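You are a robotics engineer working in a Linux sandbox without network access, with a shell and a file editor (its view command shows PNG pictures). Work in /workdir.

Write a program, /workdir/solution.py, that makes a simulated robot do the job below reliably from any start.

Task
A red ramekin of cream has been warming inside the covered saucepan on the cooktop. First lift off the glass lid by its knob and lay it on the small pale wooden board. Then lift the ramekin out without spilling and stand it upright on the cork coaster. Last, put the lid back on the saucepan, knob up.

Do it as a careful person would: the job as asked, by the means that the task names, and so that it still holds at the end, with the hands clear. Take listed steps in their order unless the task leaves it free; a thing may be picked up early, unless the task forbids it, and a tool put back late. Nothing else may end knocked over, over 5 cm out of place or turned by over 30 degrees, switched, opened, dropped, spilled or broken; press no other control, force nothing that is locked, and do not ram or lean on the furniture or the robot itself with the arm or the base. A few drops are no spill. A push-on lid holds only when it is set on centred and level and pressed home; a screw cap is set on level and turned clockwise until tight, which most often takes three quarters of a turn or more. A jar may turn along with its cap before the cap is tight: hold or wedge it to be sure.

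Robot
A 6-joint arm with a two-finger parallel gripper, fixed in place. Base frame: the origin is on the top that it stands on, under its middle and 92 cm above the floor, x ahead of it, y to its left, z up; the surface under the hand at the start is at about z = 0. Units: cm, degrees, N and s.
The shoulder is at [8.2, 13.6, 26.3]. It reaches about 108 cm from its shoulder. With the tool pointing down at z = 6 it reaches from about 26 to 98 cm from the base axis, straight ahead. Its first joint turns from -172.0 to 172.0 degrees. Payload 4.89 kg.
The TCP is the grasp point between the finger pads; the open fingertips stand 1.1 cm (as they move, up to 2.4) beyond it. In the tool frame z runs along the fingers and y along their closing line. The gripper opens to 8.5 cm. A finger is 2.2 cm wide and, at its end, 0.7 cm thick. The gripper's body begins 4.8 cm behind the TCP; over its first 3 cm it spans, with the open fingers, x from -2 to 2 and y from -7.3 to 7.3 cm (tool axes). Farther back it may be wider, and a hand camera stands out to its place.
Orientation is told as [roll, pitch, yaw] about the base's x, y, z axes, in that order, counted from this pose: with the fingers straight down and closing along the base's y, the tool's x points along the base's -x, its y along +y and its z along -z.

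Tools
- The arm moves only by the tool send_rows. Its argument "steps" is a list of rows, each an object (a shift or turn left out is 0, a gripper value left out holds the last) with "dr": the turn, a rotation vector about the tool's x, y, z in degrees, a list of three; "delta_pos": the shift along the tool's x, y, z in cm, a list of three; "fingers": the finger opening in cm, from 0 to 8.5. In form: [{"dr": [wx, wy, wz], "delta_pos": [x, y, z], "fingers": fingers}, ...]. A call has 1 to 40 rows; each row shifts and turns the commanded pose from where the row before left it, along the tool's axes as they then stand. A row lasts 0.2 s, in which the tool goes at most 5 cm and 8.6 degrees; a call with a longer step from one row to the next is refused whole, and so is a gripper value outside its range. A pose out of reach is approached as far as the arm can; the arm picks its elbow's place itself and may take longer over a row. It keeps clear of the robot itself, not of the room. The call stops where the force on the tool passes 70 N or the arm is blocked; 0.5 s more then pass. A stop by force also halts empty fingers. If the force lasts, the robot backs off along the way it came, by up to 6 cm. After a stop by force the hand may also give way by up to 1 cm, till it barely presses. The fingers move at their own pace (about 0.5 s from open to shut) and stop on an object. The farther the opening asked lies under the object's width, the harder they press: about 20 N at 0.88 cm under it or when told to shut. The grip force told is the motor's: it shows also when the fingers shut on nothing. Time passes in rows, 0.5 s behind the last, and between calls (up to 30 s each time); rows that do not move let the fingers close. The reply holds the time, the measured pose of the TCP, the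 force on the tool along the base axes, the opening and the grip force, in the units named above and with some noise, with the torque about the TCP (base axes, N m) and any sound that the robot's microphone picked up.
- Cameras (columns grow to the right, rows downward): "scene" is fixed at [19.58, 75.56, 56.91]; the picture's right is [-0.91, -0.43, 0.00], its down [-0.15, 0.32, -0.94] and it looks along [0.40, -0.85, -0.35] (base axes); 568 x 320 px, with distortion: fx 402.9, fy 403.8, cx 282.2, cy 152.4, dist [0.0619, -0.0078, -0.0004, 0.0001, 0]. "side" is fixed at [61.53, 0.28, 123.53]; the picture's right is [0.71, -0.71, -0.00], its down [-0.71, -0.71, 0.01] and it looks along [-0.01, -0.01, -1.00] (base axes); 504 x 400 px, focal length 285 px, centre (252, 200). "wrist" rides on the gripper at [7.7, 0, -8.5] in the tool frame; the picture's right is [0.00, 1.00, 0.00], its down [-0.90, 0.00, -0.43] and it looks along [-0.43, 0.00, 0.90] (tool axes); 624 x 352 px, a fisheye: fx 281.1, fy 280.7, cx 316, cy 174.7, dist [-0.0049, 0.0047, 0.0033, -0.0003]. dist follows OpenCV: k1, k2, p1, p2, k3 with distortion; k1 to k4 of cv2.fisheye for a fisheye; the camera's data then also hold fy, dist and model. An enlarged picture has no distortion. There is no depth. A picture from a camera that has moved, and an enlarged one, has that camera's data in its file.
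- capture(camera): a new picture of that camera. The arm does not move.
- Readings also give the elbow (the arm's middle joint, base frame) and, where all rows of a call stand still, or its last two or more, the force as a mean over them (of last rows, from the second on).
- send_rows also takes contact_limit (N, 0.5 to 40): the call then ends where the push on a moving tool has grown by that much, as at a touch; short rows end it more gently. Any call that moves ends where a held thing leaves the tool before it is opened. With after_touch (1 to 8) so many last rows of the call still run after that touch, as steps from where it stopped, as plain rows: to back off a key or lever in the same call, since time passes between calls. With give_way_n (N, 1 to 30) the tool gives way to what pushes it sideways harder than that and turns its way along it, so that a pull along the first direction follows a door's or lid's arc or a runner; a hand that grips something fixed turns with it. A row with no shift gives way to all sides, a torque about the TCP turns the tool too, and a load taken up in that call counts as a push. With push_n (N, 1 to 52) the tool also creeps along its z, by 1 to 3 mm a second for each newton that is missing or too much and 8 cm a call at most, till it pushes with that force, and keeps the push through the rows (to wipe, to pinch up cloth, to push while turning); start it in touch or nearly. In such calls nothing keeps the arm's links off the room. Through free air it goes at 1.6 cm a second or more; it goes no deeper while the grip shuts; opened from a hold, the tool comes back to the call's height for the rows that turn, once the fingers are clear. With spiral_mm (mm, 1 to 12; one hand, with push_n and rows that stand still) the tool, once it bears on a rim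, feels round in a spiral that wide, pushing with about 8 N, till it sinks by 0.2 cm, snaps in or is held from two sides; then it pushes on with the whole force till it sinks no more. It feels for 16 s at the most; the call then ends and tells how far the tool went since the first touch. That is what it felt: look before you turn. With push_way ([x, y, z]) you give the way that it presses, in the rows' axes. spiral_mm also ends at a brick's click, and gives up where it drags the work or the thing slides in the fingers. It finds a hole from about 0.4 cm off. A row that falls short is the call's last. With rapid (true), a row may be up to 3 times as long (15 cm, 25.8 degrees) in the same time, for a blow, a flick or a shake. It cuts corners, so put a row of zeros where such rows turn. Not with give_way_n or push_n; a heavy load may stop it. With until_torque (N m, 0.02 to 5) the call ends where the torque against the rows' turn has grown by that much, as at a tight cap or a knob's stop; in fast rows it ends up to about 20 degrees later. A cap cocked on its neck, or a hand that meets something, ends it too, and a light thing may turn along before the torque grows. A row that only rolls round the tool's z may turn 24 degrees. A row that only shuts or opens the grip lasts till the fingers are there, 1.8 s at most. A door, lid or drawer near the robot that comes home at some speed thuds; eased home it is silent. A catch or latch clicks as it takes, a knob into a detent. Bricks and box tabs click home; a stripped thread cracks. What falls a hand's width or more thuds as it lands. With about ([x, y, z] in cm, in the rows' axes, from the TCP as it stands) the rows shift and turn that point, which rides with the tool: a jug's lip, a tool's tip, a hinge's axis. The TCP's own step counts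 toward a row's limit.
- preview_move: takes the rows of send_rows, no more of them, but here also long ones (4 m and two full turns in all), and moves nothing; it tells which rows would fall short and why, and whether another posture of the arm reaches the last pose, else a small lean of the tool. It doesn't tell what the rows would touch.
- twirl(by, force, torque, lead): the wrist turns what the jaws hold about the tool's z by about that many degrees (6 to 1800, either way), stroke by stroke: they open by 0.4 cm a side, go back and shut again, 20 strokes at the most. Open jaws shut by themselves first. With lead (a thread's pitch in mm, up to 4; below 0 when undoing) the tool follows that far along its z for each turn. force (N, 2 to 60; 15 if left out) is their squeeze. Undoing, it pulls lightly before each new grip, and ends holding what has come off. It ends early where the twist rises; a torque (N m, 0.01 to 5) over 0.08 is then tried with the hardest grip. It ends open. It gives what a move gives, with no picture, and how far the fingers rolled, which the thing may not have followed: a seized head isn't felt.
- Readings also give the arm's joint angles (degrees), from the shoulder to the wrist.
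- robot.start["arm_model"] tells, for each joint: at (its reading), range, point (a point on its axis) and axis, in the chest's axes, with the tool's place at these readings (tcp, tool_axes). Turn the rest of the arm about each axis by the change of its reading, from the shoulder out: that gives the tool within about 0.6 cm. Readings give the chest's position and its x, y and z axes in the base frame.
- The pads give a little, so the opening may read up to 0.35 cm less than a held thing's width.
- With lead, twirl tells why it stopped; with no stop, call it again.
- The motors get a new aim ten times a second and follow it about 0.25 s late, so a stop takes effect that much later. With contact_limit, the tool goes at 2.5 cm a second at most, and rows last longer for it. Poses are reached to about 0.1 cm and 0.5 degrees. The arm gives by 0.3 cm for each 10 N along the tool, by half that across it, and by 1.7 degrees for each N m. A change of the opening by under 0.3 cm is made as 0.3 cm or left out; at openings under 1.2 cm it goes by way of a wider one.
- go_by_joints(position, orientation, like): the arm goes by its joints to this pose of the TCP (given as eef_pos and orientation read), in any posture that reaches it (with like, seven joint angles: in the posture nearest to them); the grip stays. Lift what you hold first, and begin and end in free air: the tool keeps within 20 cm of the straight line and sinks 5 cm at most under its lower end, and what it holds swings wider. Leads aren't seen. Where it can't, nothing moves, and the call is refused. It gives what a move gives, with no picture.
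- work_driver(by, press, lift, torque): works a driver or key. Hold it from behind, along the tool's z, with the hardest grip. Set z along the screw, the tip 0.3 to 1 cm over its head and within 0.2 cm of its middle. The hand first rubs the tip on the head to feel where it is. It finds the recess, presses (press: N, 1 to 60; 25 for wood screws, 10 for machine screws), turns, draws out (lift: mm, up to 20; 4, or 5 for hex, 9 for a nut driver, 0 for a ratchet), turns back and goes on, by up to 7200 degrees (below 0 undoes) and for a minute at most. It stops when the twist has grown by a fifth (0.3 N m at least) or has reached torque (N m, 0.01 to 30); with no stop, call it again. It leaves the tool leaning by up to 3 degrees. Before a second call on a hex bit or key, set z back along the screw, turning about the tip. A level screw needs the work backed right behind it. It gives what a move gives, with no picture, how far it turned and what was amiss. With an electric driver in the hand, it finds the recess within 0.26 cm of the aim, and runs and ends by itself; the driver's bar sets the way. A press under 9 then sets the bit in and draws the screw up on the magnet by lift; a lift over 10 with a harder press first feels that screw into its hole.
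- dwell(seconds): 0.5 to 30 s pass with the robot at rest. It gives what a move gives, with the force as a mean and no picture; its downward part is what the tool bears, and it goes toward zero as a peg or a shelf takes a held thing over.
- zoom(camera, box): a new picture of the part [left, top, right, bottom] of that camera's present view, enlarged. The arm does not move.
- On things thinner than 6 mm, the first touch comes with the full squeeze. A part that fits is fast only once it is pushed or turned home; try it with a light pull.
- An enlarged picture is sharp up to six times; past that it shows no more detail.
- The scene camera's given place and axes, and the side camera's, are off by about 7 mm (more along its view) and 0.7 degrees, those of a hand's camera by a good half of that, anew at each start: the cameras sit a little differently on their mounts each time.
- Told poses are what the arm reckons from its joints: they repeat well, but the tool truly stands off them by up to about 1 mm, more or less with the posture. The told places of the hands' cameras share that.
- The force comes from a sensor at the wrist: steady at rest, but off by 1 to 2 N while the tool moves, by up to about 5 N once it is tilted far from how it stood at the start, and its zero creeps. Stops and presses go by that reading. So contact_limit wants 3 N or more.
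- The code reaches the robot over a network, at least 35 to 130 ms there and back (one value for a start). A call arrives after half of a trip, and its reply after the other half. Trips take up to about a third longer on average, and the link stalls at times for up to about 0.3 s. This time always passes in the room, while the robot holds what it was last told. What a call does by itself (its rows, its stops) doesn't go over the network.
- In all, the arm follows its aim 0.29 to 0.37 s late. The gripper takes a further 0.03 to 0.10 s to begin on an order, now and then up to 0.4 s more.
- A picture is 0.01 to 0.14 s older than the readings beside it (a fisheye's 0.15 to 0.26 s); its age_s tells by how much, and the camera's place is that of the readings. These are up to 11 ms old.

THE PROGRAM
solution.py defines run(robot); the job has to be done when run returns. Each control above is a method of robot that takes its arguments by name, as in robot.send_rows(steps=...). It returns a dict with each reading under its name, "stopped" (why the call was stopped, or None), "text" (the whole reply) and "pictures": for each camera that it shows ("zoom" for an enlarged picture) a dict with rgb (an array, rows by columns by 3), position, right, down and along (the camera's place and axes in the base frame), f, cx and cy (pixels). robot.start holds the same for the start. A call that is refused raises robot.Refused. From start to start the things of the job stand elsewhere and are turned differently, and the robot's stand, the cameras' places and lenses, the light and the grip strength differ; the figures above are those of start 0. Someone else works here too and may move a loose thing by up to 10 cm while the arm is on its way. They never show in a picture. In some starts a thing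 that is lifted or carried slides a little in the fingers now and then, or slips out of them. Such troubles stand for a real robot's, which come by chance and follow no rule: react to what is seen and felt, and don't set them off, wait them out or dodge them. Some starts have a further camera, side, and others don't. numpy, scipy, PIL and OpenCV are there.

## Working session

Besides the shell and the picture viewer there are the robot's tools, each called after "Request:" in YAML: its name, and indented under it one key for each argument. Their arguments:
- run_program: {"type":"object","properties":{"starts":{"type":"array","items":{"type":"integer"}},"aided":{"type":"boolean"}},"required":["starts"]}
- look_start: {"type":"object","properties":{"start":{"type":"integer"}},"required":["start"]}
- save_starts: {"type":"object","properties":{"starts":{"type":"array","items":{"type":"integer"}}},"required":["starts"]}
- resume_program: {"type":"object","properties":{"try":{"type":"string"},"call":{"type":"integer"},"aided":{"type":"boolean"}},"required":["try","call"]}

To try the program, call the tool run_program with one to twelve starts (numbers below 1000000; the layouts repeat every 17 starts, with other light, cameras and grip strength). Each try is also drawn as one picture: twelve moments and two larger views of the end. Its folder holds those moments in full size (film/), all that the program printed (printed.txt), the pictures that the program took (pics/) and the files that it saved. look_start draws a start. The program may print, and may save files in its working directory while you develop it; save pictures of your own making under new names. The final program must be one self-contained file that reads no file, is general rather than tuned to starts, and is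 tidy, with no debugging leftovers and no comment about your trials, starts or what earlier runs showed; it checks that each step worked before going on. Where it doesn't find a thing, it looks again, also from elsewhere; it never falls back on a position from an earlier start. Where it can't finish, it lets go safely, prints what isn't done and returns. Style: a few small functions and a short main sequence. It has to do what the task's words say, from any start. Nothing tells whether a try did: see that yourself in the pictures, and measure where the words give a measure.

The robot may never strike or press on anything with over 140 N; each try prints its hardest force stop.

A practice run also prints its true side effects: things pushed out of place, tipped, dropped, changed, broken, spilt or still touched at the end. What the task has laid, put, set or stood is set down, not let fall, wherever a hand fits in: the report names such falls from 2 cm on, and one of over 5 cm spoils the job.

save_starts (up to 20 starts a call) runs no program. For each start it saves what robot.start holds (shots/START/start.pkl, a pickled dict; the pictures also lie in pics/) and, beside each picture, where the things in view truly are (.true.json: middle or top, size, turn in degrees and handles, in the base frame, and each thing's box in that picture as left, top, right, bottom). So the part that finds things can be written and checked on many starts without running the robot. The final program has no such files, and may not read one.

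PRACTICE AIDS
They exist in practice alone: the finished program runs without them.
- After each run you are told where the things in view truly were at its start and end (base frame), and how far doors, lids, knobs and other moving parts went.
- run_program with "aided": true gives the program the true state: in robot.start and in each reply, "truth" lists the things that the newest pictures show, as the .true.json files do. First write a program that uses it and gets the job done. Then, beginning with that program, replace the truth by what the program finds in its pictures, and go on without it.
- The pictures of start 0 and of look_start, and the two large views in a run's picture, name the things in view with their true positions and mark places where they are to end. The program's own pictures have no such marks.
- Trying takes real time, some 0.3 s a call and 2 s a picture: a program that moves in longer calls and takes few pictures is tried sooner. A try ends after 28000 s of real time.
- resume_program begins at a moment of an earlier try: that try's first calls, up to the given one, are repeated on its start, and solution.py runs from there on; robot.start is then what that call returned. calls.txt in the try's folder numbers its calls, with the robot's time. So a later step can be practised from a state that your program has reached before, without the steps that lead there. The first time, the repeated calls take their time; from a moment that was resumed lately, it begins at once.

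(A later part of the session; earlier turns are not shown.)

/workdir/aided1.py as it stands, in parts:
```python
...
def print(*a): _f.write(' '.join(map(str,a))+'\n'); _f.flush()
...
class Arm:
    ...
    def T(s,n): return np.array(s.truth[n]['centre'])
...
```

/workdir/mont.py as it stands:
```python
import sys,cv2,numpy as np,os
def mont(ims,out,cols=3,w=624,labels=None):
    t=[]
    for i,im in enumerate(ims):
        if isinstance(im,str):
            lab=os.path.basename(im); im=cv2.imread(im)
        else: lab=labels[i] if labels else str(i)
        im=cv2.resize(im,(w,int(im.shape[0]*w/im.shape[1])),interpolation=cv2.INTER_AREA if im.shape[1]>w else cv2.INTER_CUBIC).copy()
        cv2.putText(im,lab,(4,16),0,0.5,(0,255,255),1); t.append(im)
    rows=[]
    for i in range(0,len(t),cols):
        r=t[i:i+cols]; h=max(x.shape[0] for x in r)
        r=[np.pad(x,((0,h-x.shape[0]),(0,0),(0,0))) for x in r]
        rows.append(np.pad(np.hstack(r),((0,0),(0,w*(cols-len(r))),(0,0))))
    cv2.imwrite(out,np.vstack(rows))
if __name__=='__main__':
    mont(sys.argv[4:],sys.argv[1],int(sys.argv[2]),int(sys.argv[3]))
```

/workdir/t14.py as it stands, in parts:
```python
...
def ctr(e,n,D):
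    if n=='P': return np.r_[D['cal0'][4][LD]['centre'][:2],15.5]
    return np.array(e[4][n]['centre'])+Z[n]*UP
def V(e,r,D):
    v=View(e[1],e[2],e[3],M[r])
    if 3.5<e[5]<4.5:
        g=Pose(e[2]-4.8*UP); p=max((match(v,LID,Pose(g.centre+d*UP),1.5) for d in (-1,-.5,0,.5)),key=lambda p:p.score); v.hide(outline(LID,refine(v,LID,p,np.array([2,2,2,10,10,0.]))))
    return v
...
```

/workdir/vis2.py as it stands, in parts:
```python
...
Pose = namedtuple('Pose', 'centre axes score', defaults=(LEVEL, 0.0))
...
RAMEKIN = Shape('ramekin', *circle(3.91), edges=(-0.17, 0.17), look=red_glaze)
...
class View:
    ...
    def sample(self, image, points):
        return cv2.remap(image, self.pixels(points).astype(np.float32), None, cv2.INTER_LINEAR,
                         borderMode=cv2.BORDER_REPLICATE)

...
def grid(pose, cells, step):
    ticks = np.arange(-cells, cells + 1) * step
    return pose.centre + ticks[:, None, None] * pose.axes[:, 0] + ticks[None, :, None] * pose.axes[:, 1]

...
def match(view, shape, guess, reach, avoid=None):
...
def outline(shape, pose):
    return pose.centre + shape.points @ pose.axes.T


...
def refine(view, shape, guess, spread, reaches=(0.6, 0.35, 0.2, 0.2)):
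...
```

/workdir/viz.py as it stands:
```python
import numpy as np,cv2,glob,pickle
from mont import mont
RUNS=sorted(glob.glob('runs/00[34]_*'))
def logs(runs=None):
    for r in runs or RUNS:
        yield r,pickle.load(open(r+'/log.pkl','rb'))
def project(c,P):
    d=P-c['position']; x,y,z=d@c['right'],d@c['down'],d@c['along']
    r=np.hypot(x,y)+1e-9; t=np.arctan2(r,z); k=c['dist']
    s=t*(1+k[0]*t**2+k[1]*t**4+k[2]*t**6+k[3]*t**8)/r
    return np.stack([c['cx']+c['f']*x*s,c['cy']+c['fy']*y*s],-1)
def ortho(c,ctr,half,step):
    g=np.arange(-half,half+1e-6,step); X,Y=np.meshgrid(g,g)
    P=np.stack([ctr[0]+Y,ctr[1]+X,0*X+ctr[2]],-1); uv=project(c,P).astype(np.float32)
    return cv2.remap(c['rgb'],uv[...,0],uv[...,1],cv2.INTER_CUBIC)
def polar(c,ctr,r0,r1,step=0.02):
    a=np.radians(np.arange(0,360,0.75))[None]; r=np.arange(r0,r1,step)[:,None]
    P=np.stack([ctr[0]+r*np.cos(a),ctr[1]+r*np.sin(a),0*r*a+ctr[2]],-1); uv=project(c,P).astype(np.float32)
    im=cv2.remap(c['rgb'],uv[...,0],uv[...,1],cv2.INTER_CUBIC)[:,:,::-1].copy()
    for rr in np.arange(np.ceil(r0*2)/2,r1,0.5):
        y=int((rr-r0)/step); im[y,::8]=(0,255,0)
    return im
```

View /workdir/a.png

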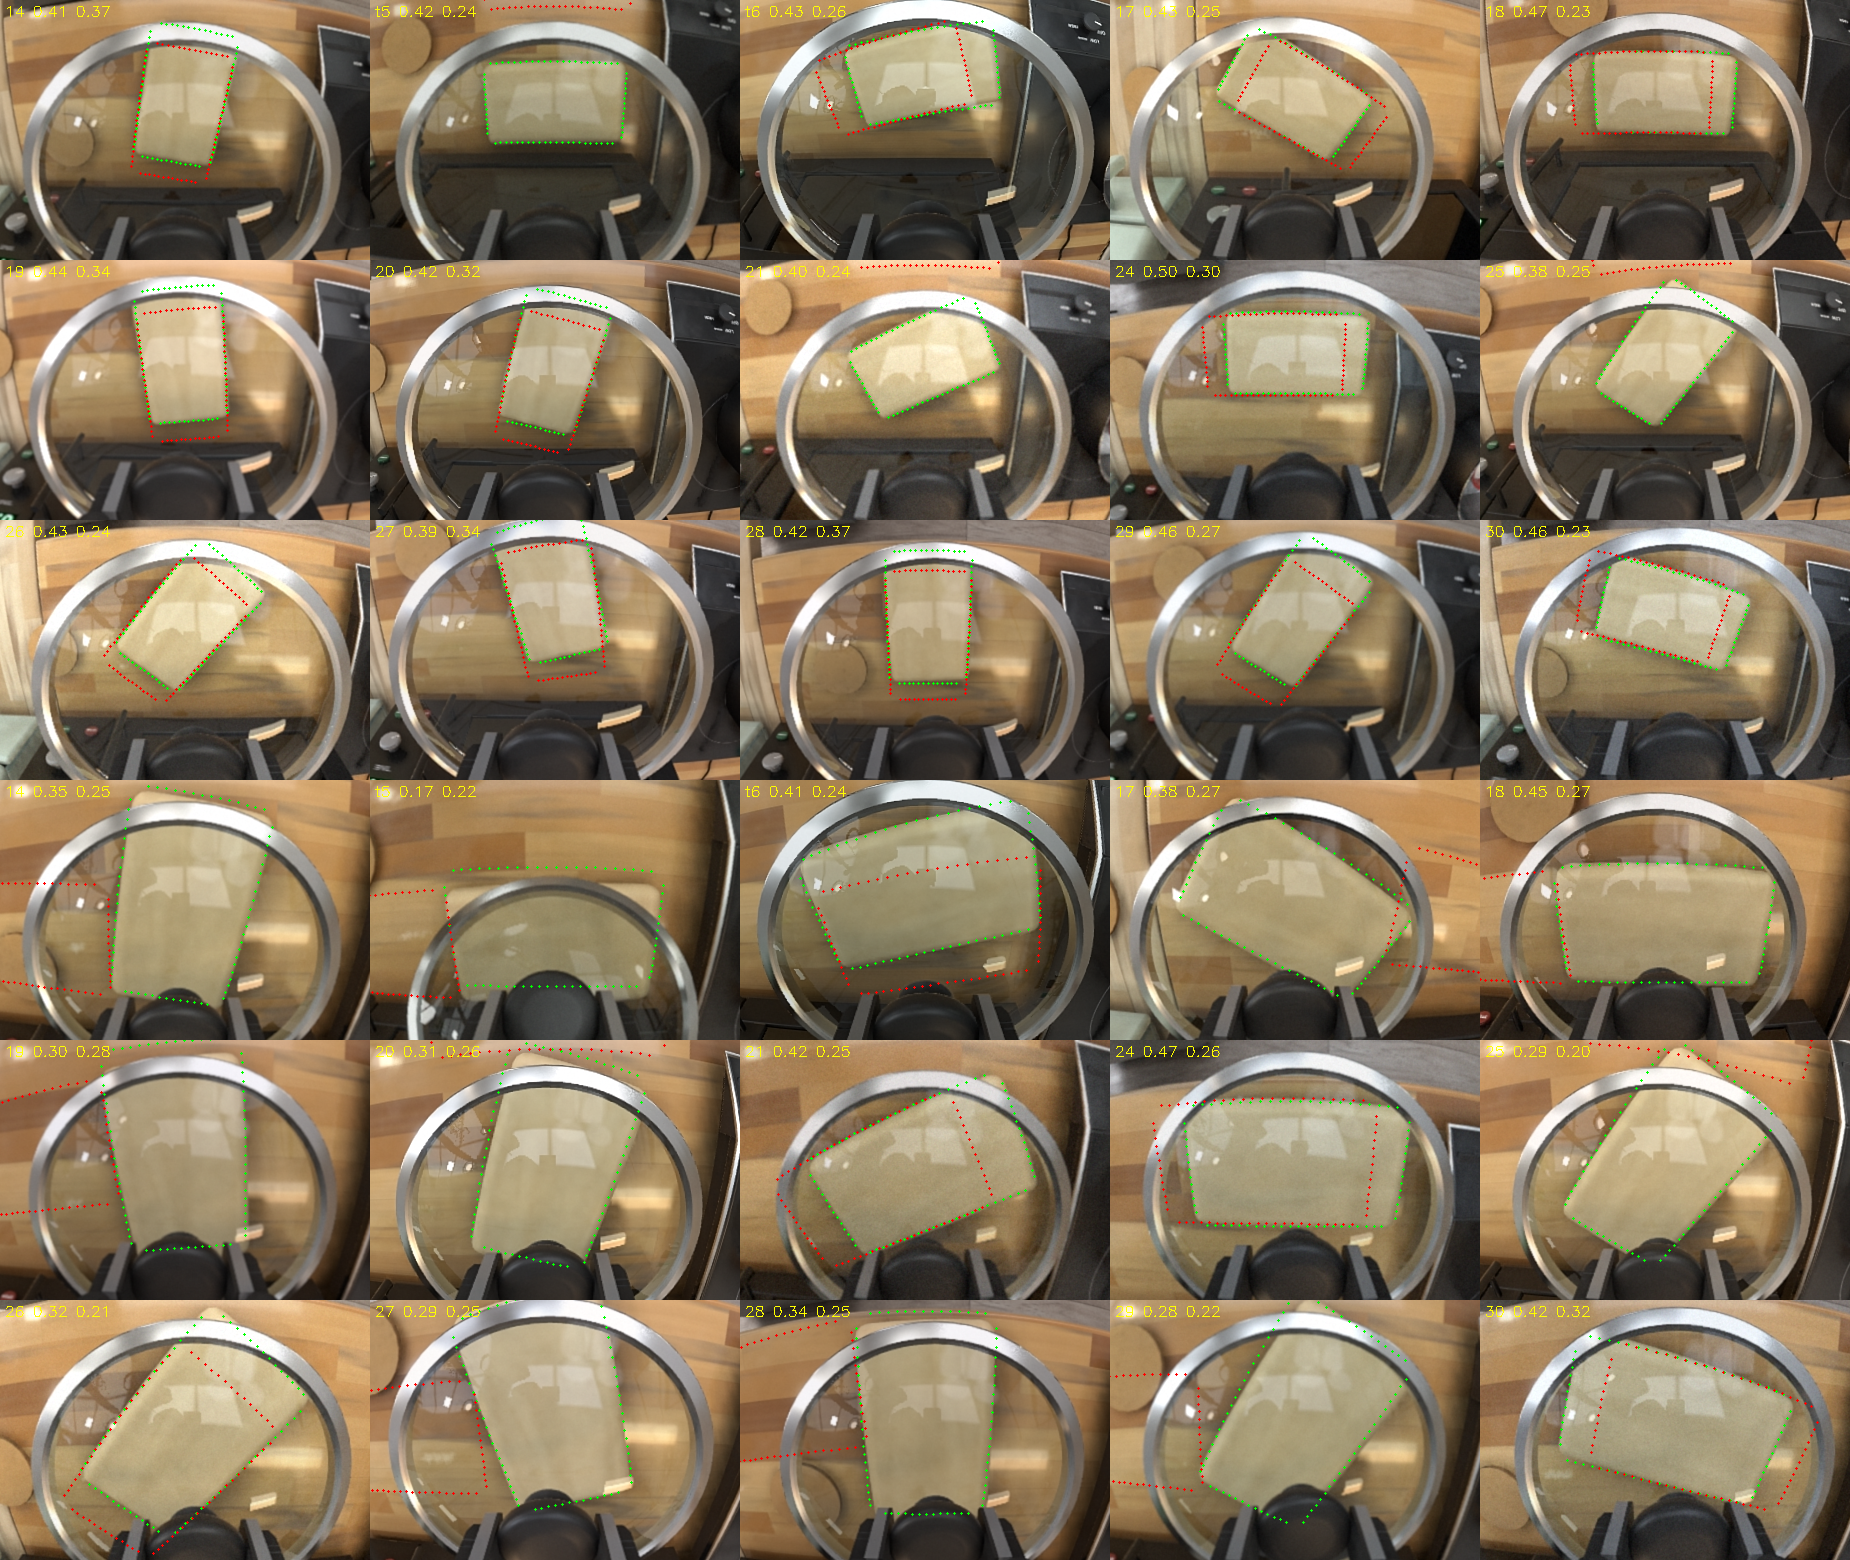

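```bash
cd /workdir && cat > t16.py <<'E'
from t14 import *
from mont import mont
ims=[];labs=[]
for tag,n in (('survey',B),('lid_laid_high',B),('survey',K)):
  for r,L in logs():
        D={e[0]:e for e in L}; e=D[tag]; v=V(e,r,D); c=ctr(e,n,D); c[2]=3
        P=grid(Pose(c),50,0.4); col=v.sample(v.image,P); R,G,Bl=np.moveaxis(col,-1,0)
        ob=((R<4.6)|(R<G-0.03))&(v.sample(v.clear,P)>.5)
        ob=cv2.morphologyEx(ob.astype(np.uint8),cv2.MORPH_OPEN,np.ones((2,2),np.uint8))>0
        im=(np.exp(col)-20).clip(0,255).astype(np.uint8)[:,:,::-1].copy(); im[ob]=im[ob]//2+np.uint8([120,0,120])
        ims.append(im); labs.append(r[-2:])
mont(ims,'a.png',9,200,labs)
def phase(v,p):
    sh=RAMEKIN; points, normals = outline(sh, p), sh.normals @ p.axes.T
    shifts=np.arange(-.2,.21,.02)
    col=lambda o: v.sample(v.image, points[:, None] + (shifts + o)[:, None] * normals[:, None])
    con=np.prod([np.linalg.norm(col(e+.06)-col(e-.06),axis=-1) for e in sh.edges],0)
    s=shifts[con.argmax(1)]
    z=np.mean(-s*(normals[:,0]+1j*normals[:,1])**14)
    return np.degrees(np.angle(z))/14,abs(z)
for tag in ('ram_far','ram_high','ram_near'):
  out=[]
  for r,L in logs():
    D={e[0]:e for e in L}; e=D[tag]; v=V(e,r,D); c=ctr(e,'ramekin',D)
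    p=refine(v,RAMEKIN,match(v,RAMEKIN,Pose(c),3),np.array([2,2,2,10,10,0.])); a,m=phase(v,p)
    st=360/14; out.append(((a-(e[4]['ramekin']['yaw']+90)+st/2)%st-st/2,m*1000))
  print(tag,np.array(out).T.round(0))
E
python3 t16.py
```

```text
ram_far [[ 10.   3.   4.  11. -10.   7.  11.   4. -13.   1.  -0.   7.   7.  11.   6.]
 [  7.   9.   3.  13.   3.   4.   9.  12.   4.   9.   9.   5.   8.   5.   3.]]
ram_high [[  9.   5.  10.   3.  12.   6.   7.   8.   5.  10.  -1. -11.   6.   7. -13.]
 [  4.   3.   1.   8.   3.  10.   7.   5.   4.   5.   3.   5.   1.   6.   3.]]
ram_near [[  1.   9.  -1.   2.  -1.  -7.  -1.   6.   4.  -4.   5. -10.  -4.   7.   3.]
 [  5.   4.   1.   4.   2.   1.   4.   4.   4.   3.   3.   2.   1.   6.   4.]]
```

View /workdir/a.png

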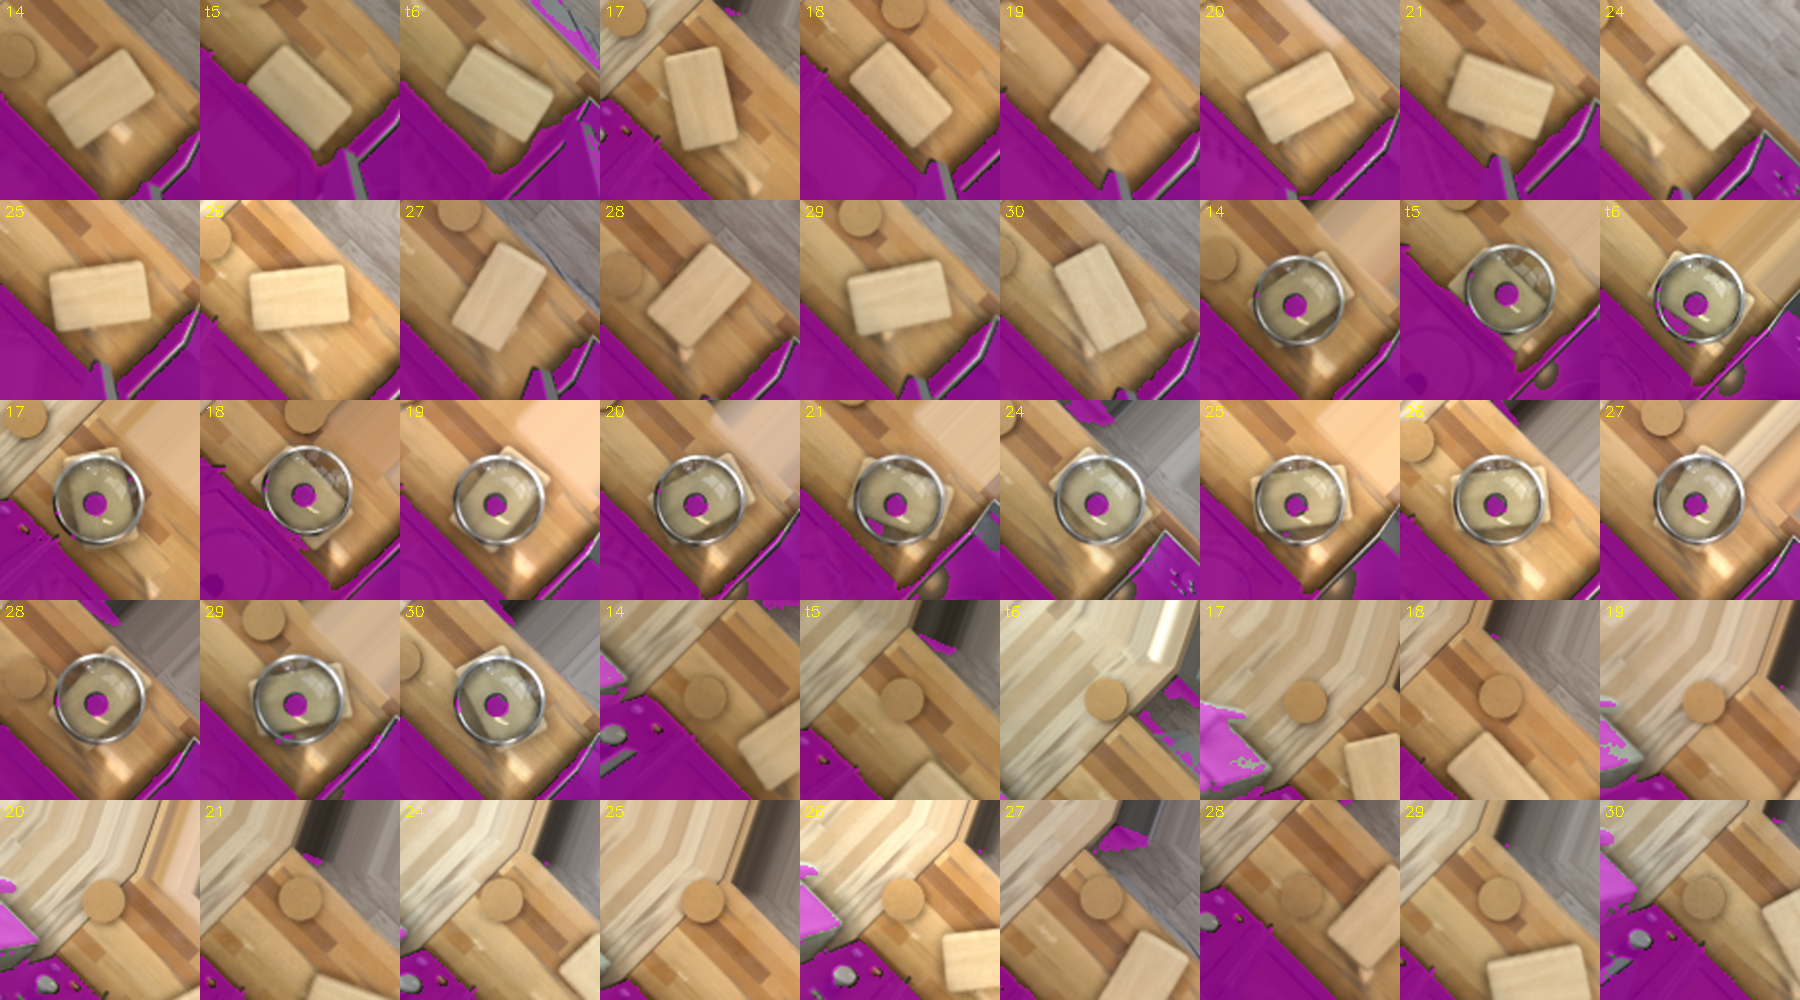

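```bash
cd /workdir && cat > t17.py <<'E'
from t14 import *
from mont import mont
ims=[];labs=[]
for tag in ('ram_far','ram_high','ram_near'):
  SP=[]
  for k,(r,L) in enumerate(logs()):
    D={e[0]:e for e in L}; e=D[tag]; v=V(e,r,D); c=ctr(e,'ramekin',D)
    p=refine(v,RAMEKIN,match(v,RAMEKIN,Pose(c),3),np.array([2,2,2,10,10,0.]))
    sh=RAMEKIN; points, normals = outline(sh, p), sh.normals @ p.axes.T
    shifts=np.arange(-.2,.21,.01)
    col=lambda o: v.sample(v.image, points[:, None] + (shifts + o)[:, None] * normals[:, None])
    cs=[np.linalg.norm(col(x+.06)-col(x-.06),axis=-1) for x in sh.edges]
    SP.append([np.fft.rfft(shifts[con.argmax(1)])[8:26]/168 for con in (cs[0],cs[1],cs[0]*cs[1])])
    if k in (3,7):
        P=grid(p,125,0.04); ims.append((np.exp(v.sample(v.image,P))-20).clip(0,255).astype(np.uint8)[:,:,::-1]); labs.append(tag)
  print(tag); print(np.arange(8,26)); print((np.abs(np.mean(SP,0))*1000).round(0))
mont(ims,'a.png',3,500,labs)
E
python3 t17.py
```

```text
ram_far
[ 8  9 10 11 12 13 14 15 16 17 18 19 20 21 22 23 24 25]
[[ 4.  7. 10. 11. 10.  8.  4.  6.  3.  3.  1.  3.  4.  3.  4.  2.  2.  1.]
 [12.  8.  6. 10.  9. 11.  7.  2.  7.  5.  4.  6.  4.  2.  2.  2.  1.  0.]
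 [14.  6.  3.  7.  2.  6.  4.  3.  9.  1.  2.  2.  2.  1.  2.  4.  1.  1.]]
ram_high
[ 8  9 10 11 12 13 14 15 16 17 18 19 20 21 22 23 24 25]
[[ 6.  6.  5.  5.  5.  7.  8.  6.  3. 12.  6.  7.  2.  4.  3.  2.  2.  3.]
 [ 5.  1.  7.  4.  4.  4.  7.  4. 12.  2.  5.  0.  5.  1.  2.  2.  1.  2.]
 [ 3.  4.  5.  2.  1.  1.  3.  3. 14.  4.  2.  2.  1.  1.  1.  2.  2.  2.]]
ram_near
[ 8  9 10 11 12 13 14 15 16 17 18 19 20 21 22 23 24 25]
[[10.  5.  5.  7. 11.  4.  2. 10.  4.  7.  4.  5.  2.  3.  3.  1.  1.  1.]
 [ 8.  4.  4.  5.  1.  4.  3.  1. 16.  2.  2.  3.  2.  2.  1.  2.  1.  1.]
 [ 5.  4.  1.  3.  5.  2.  2.  4. 15.  2.  0.  2.  3.  3.  1.  2.  2.  2.]]
```

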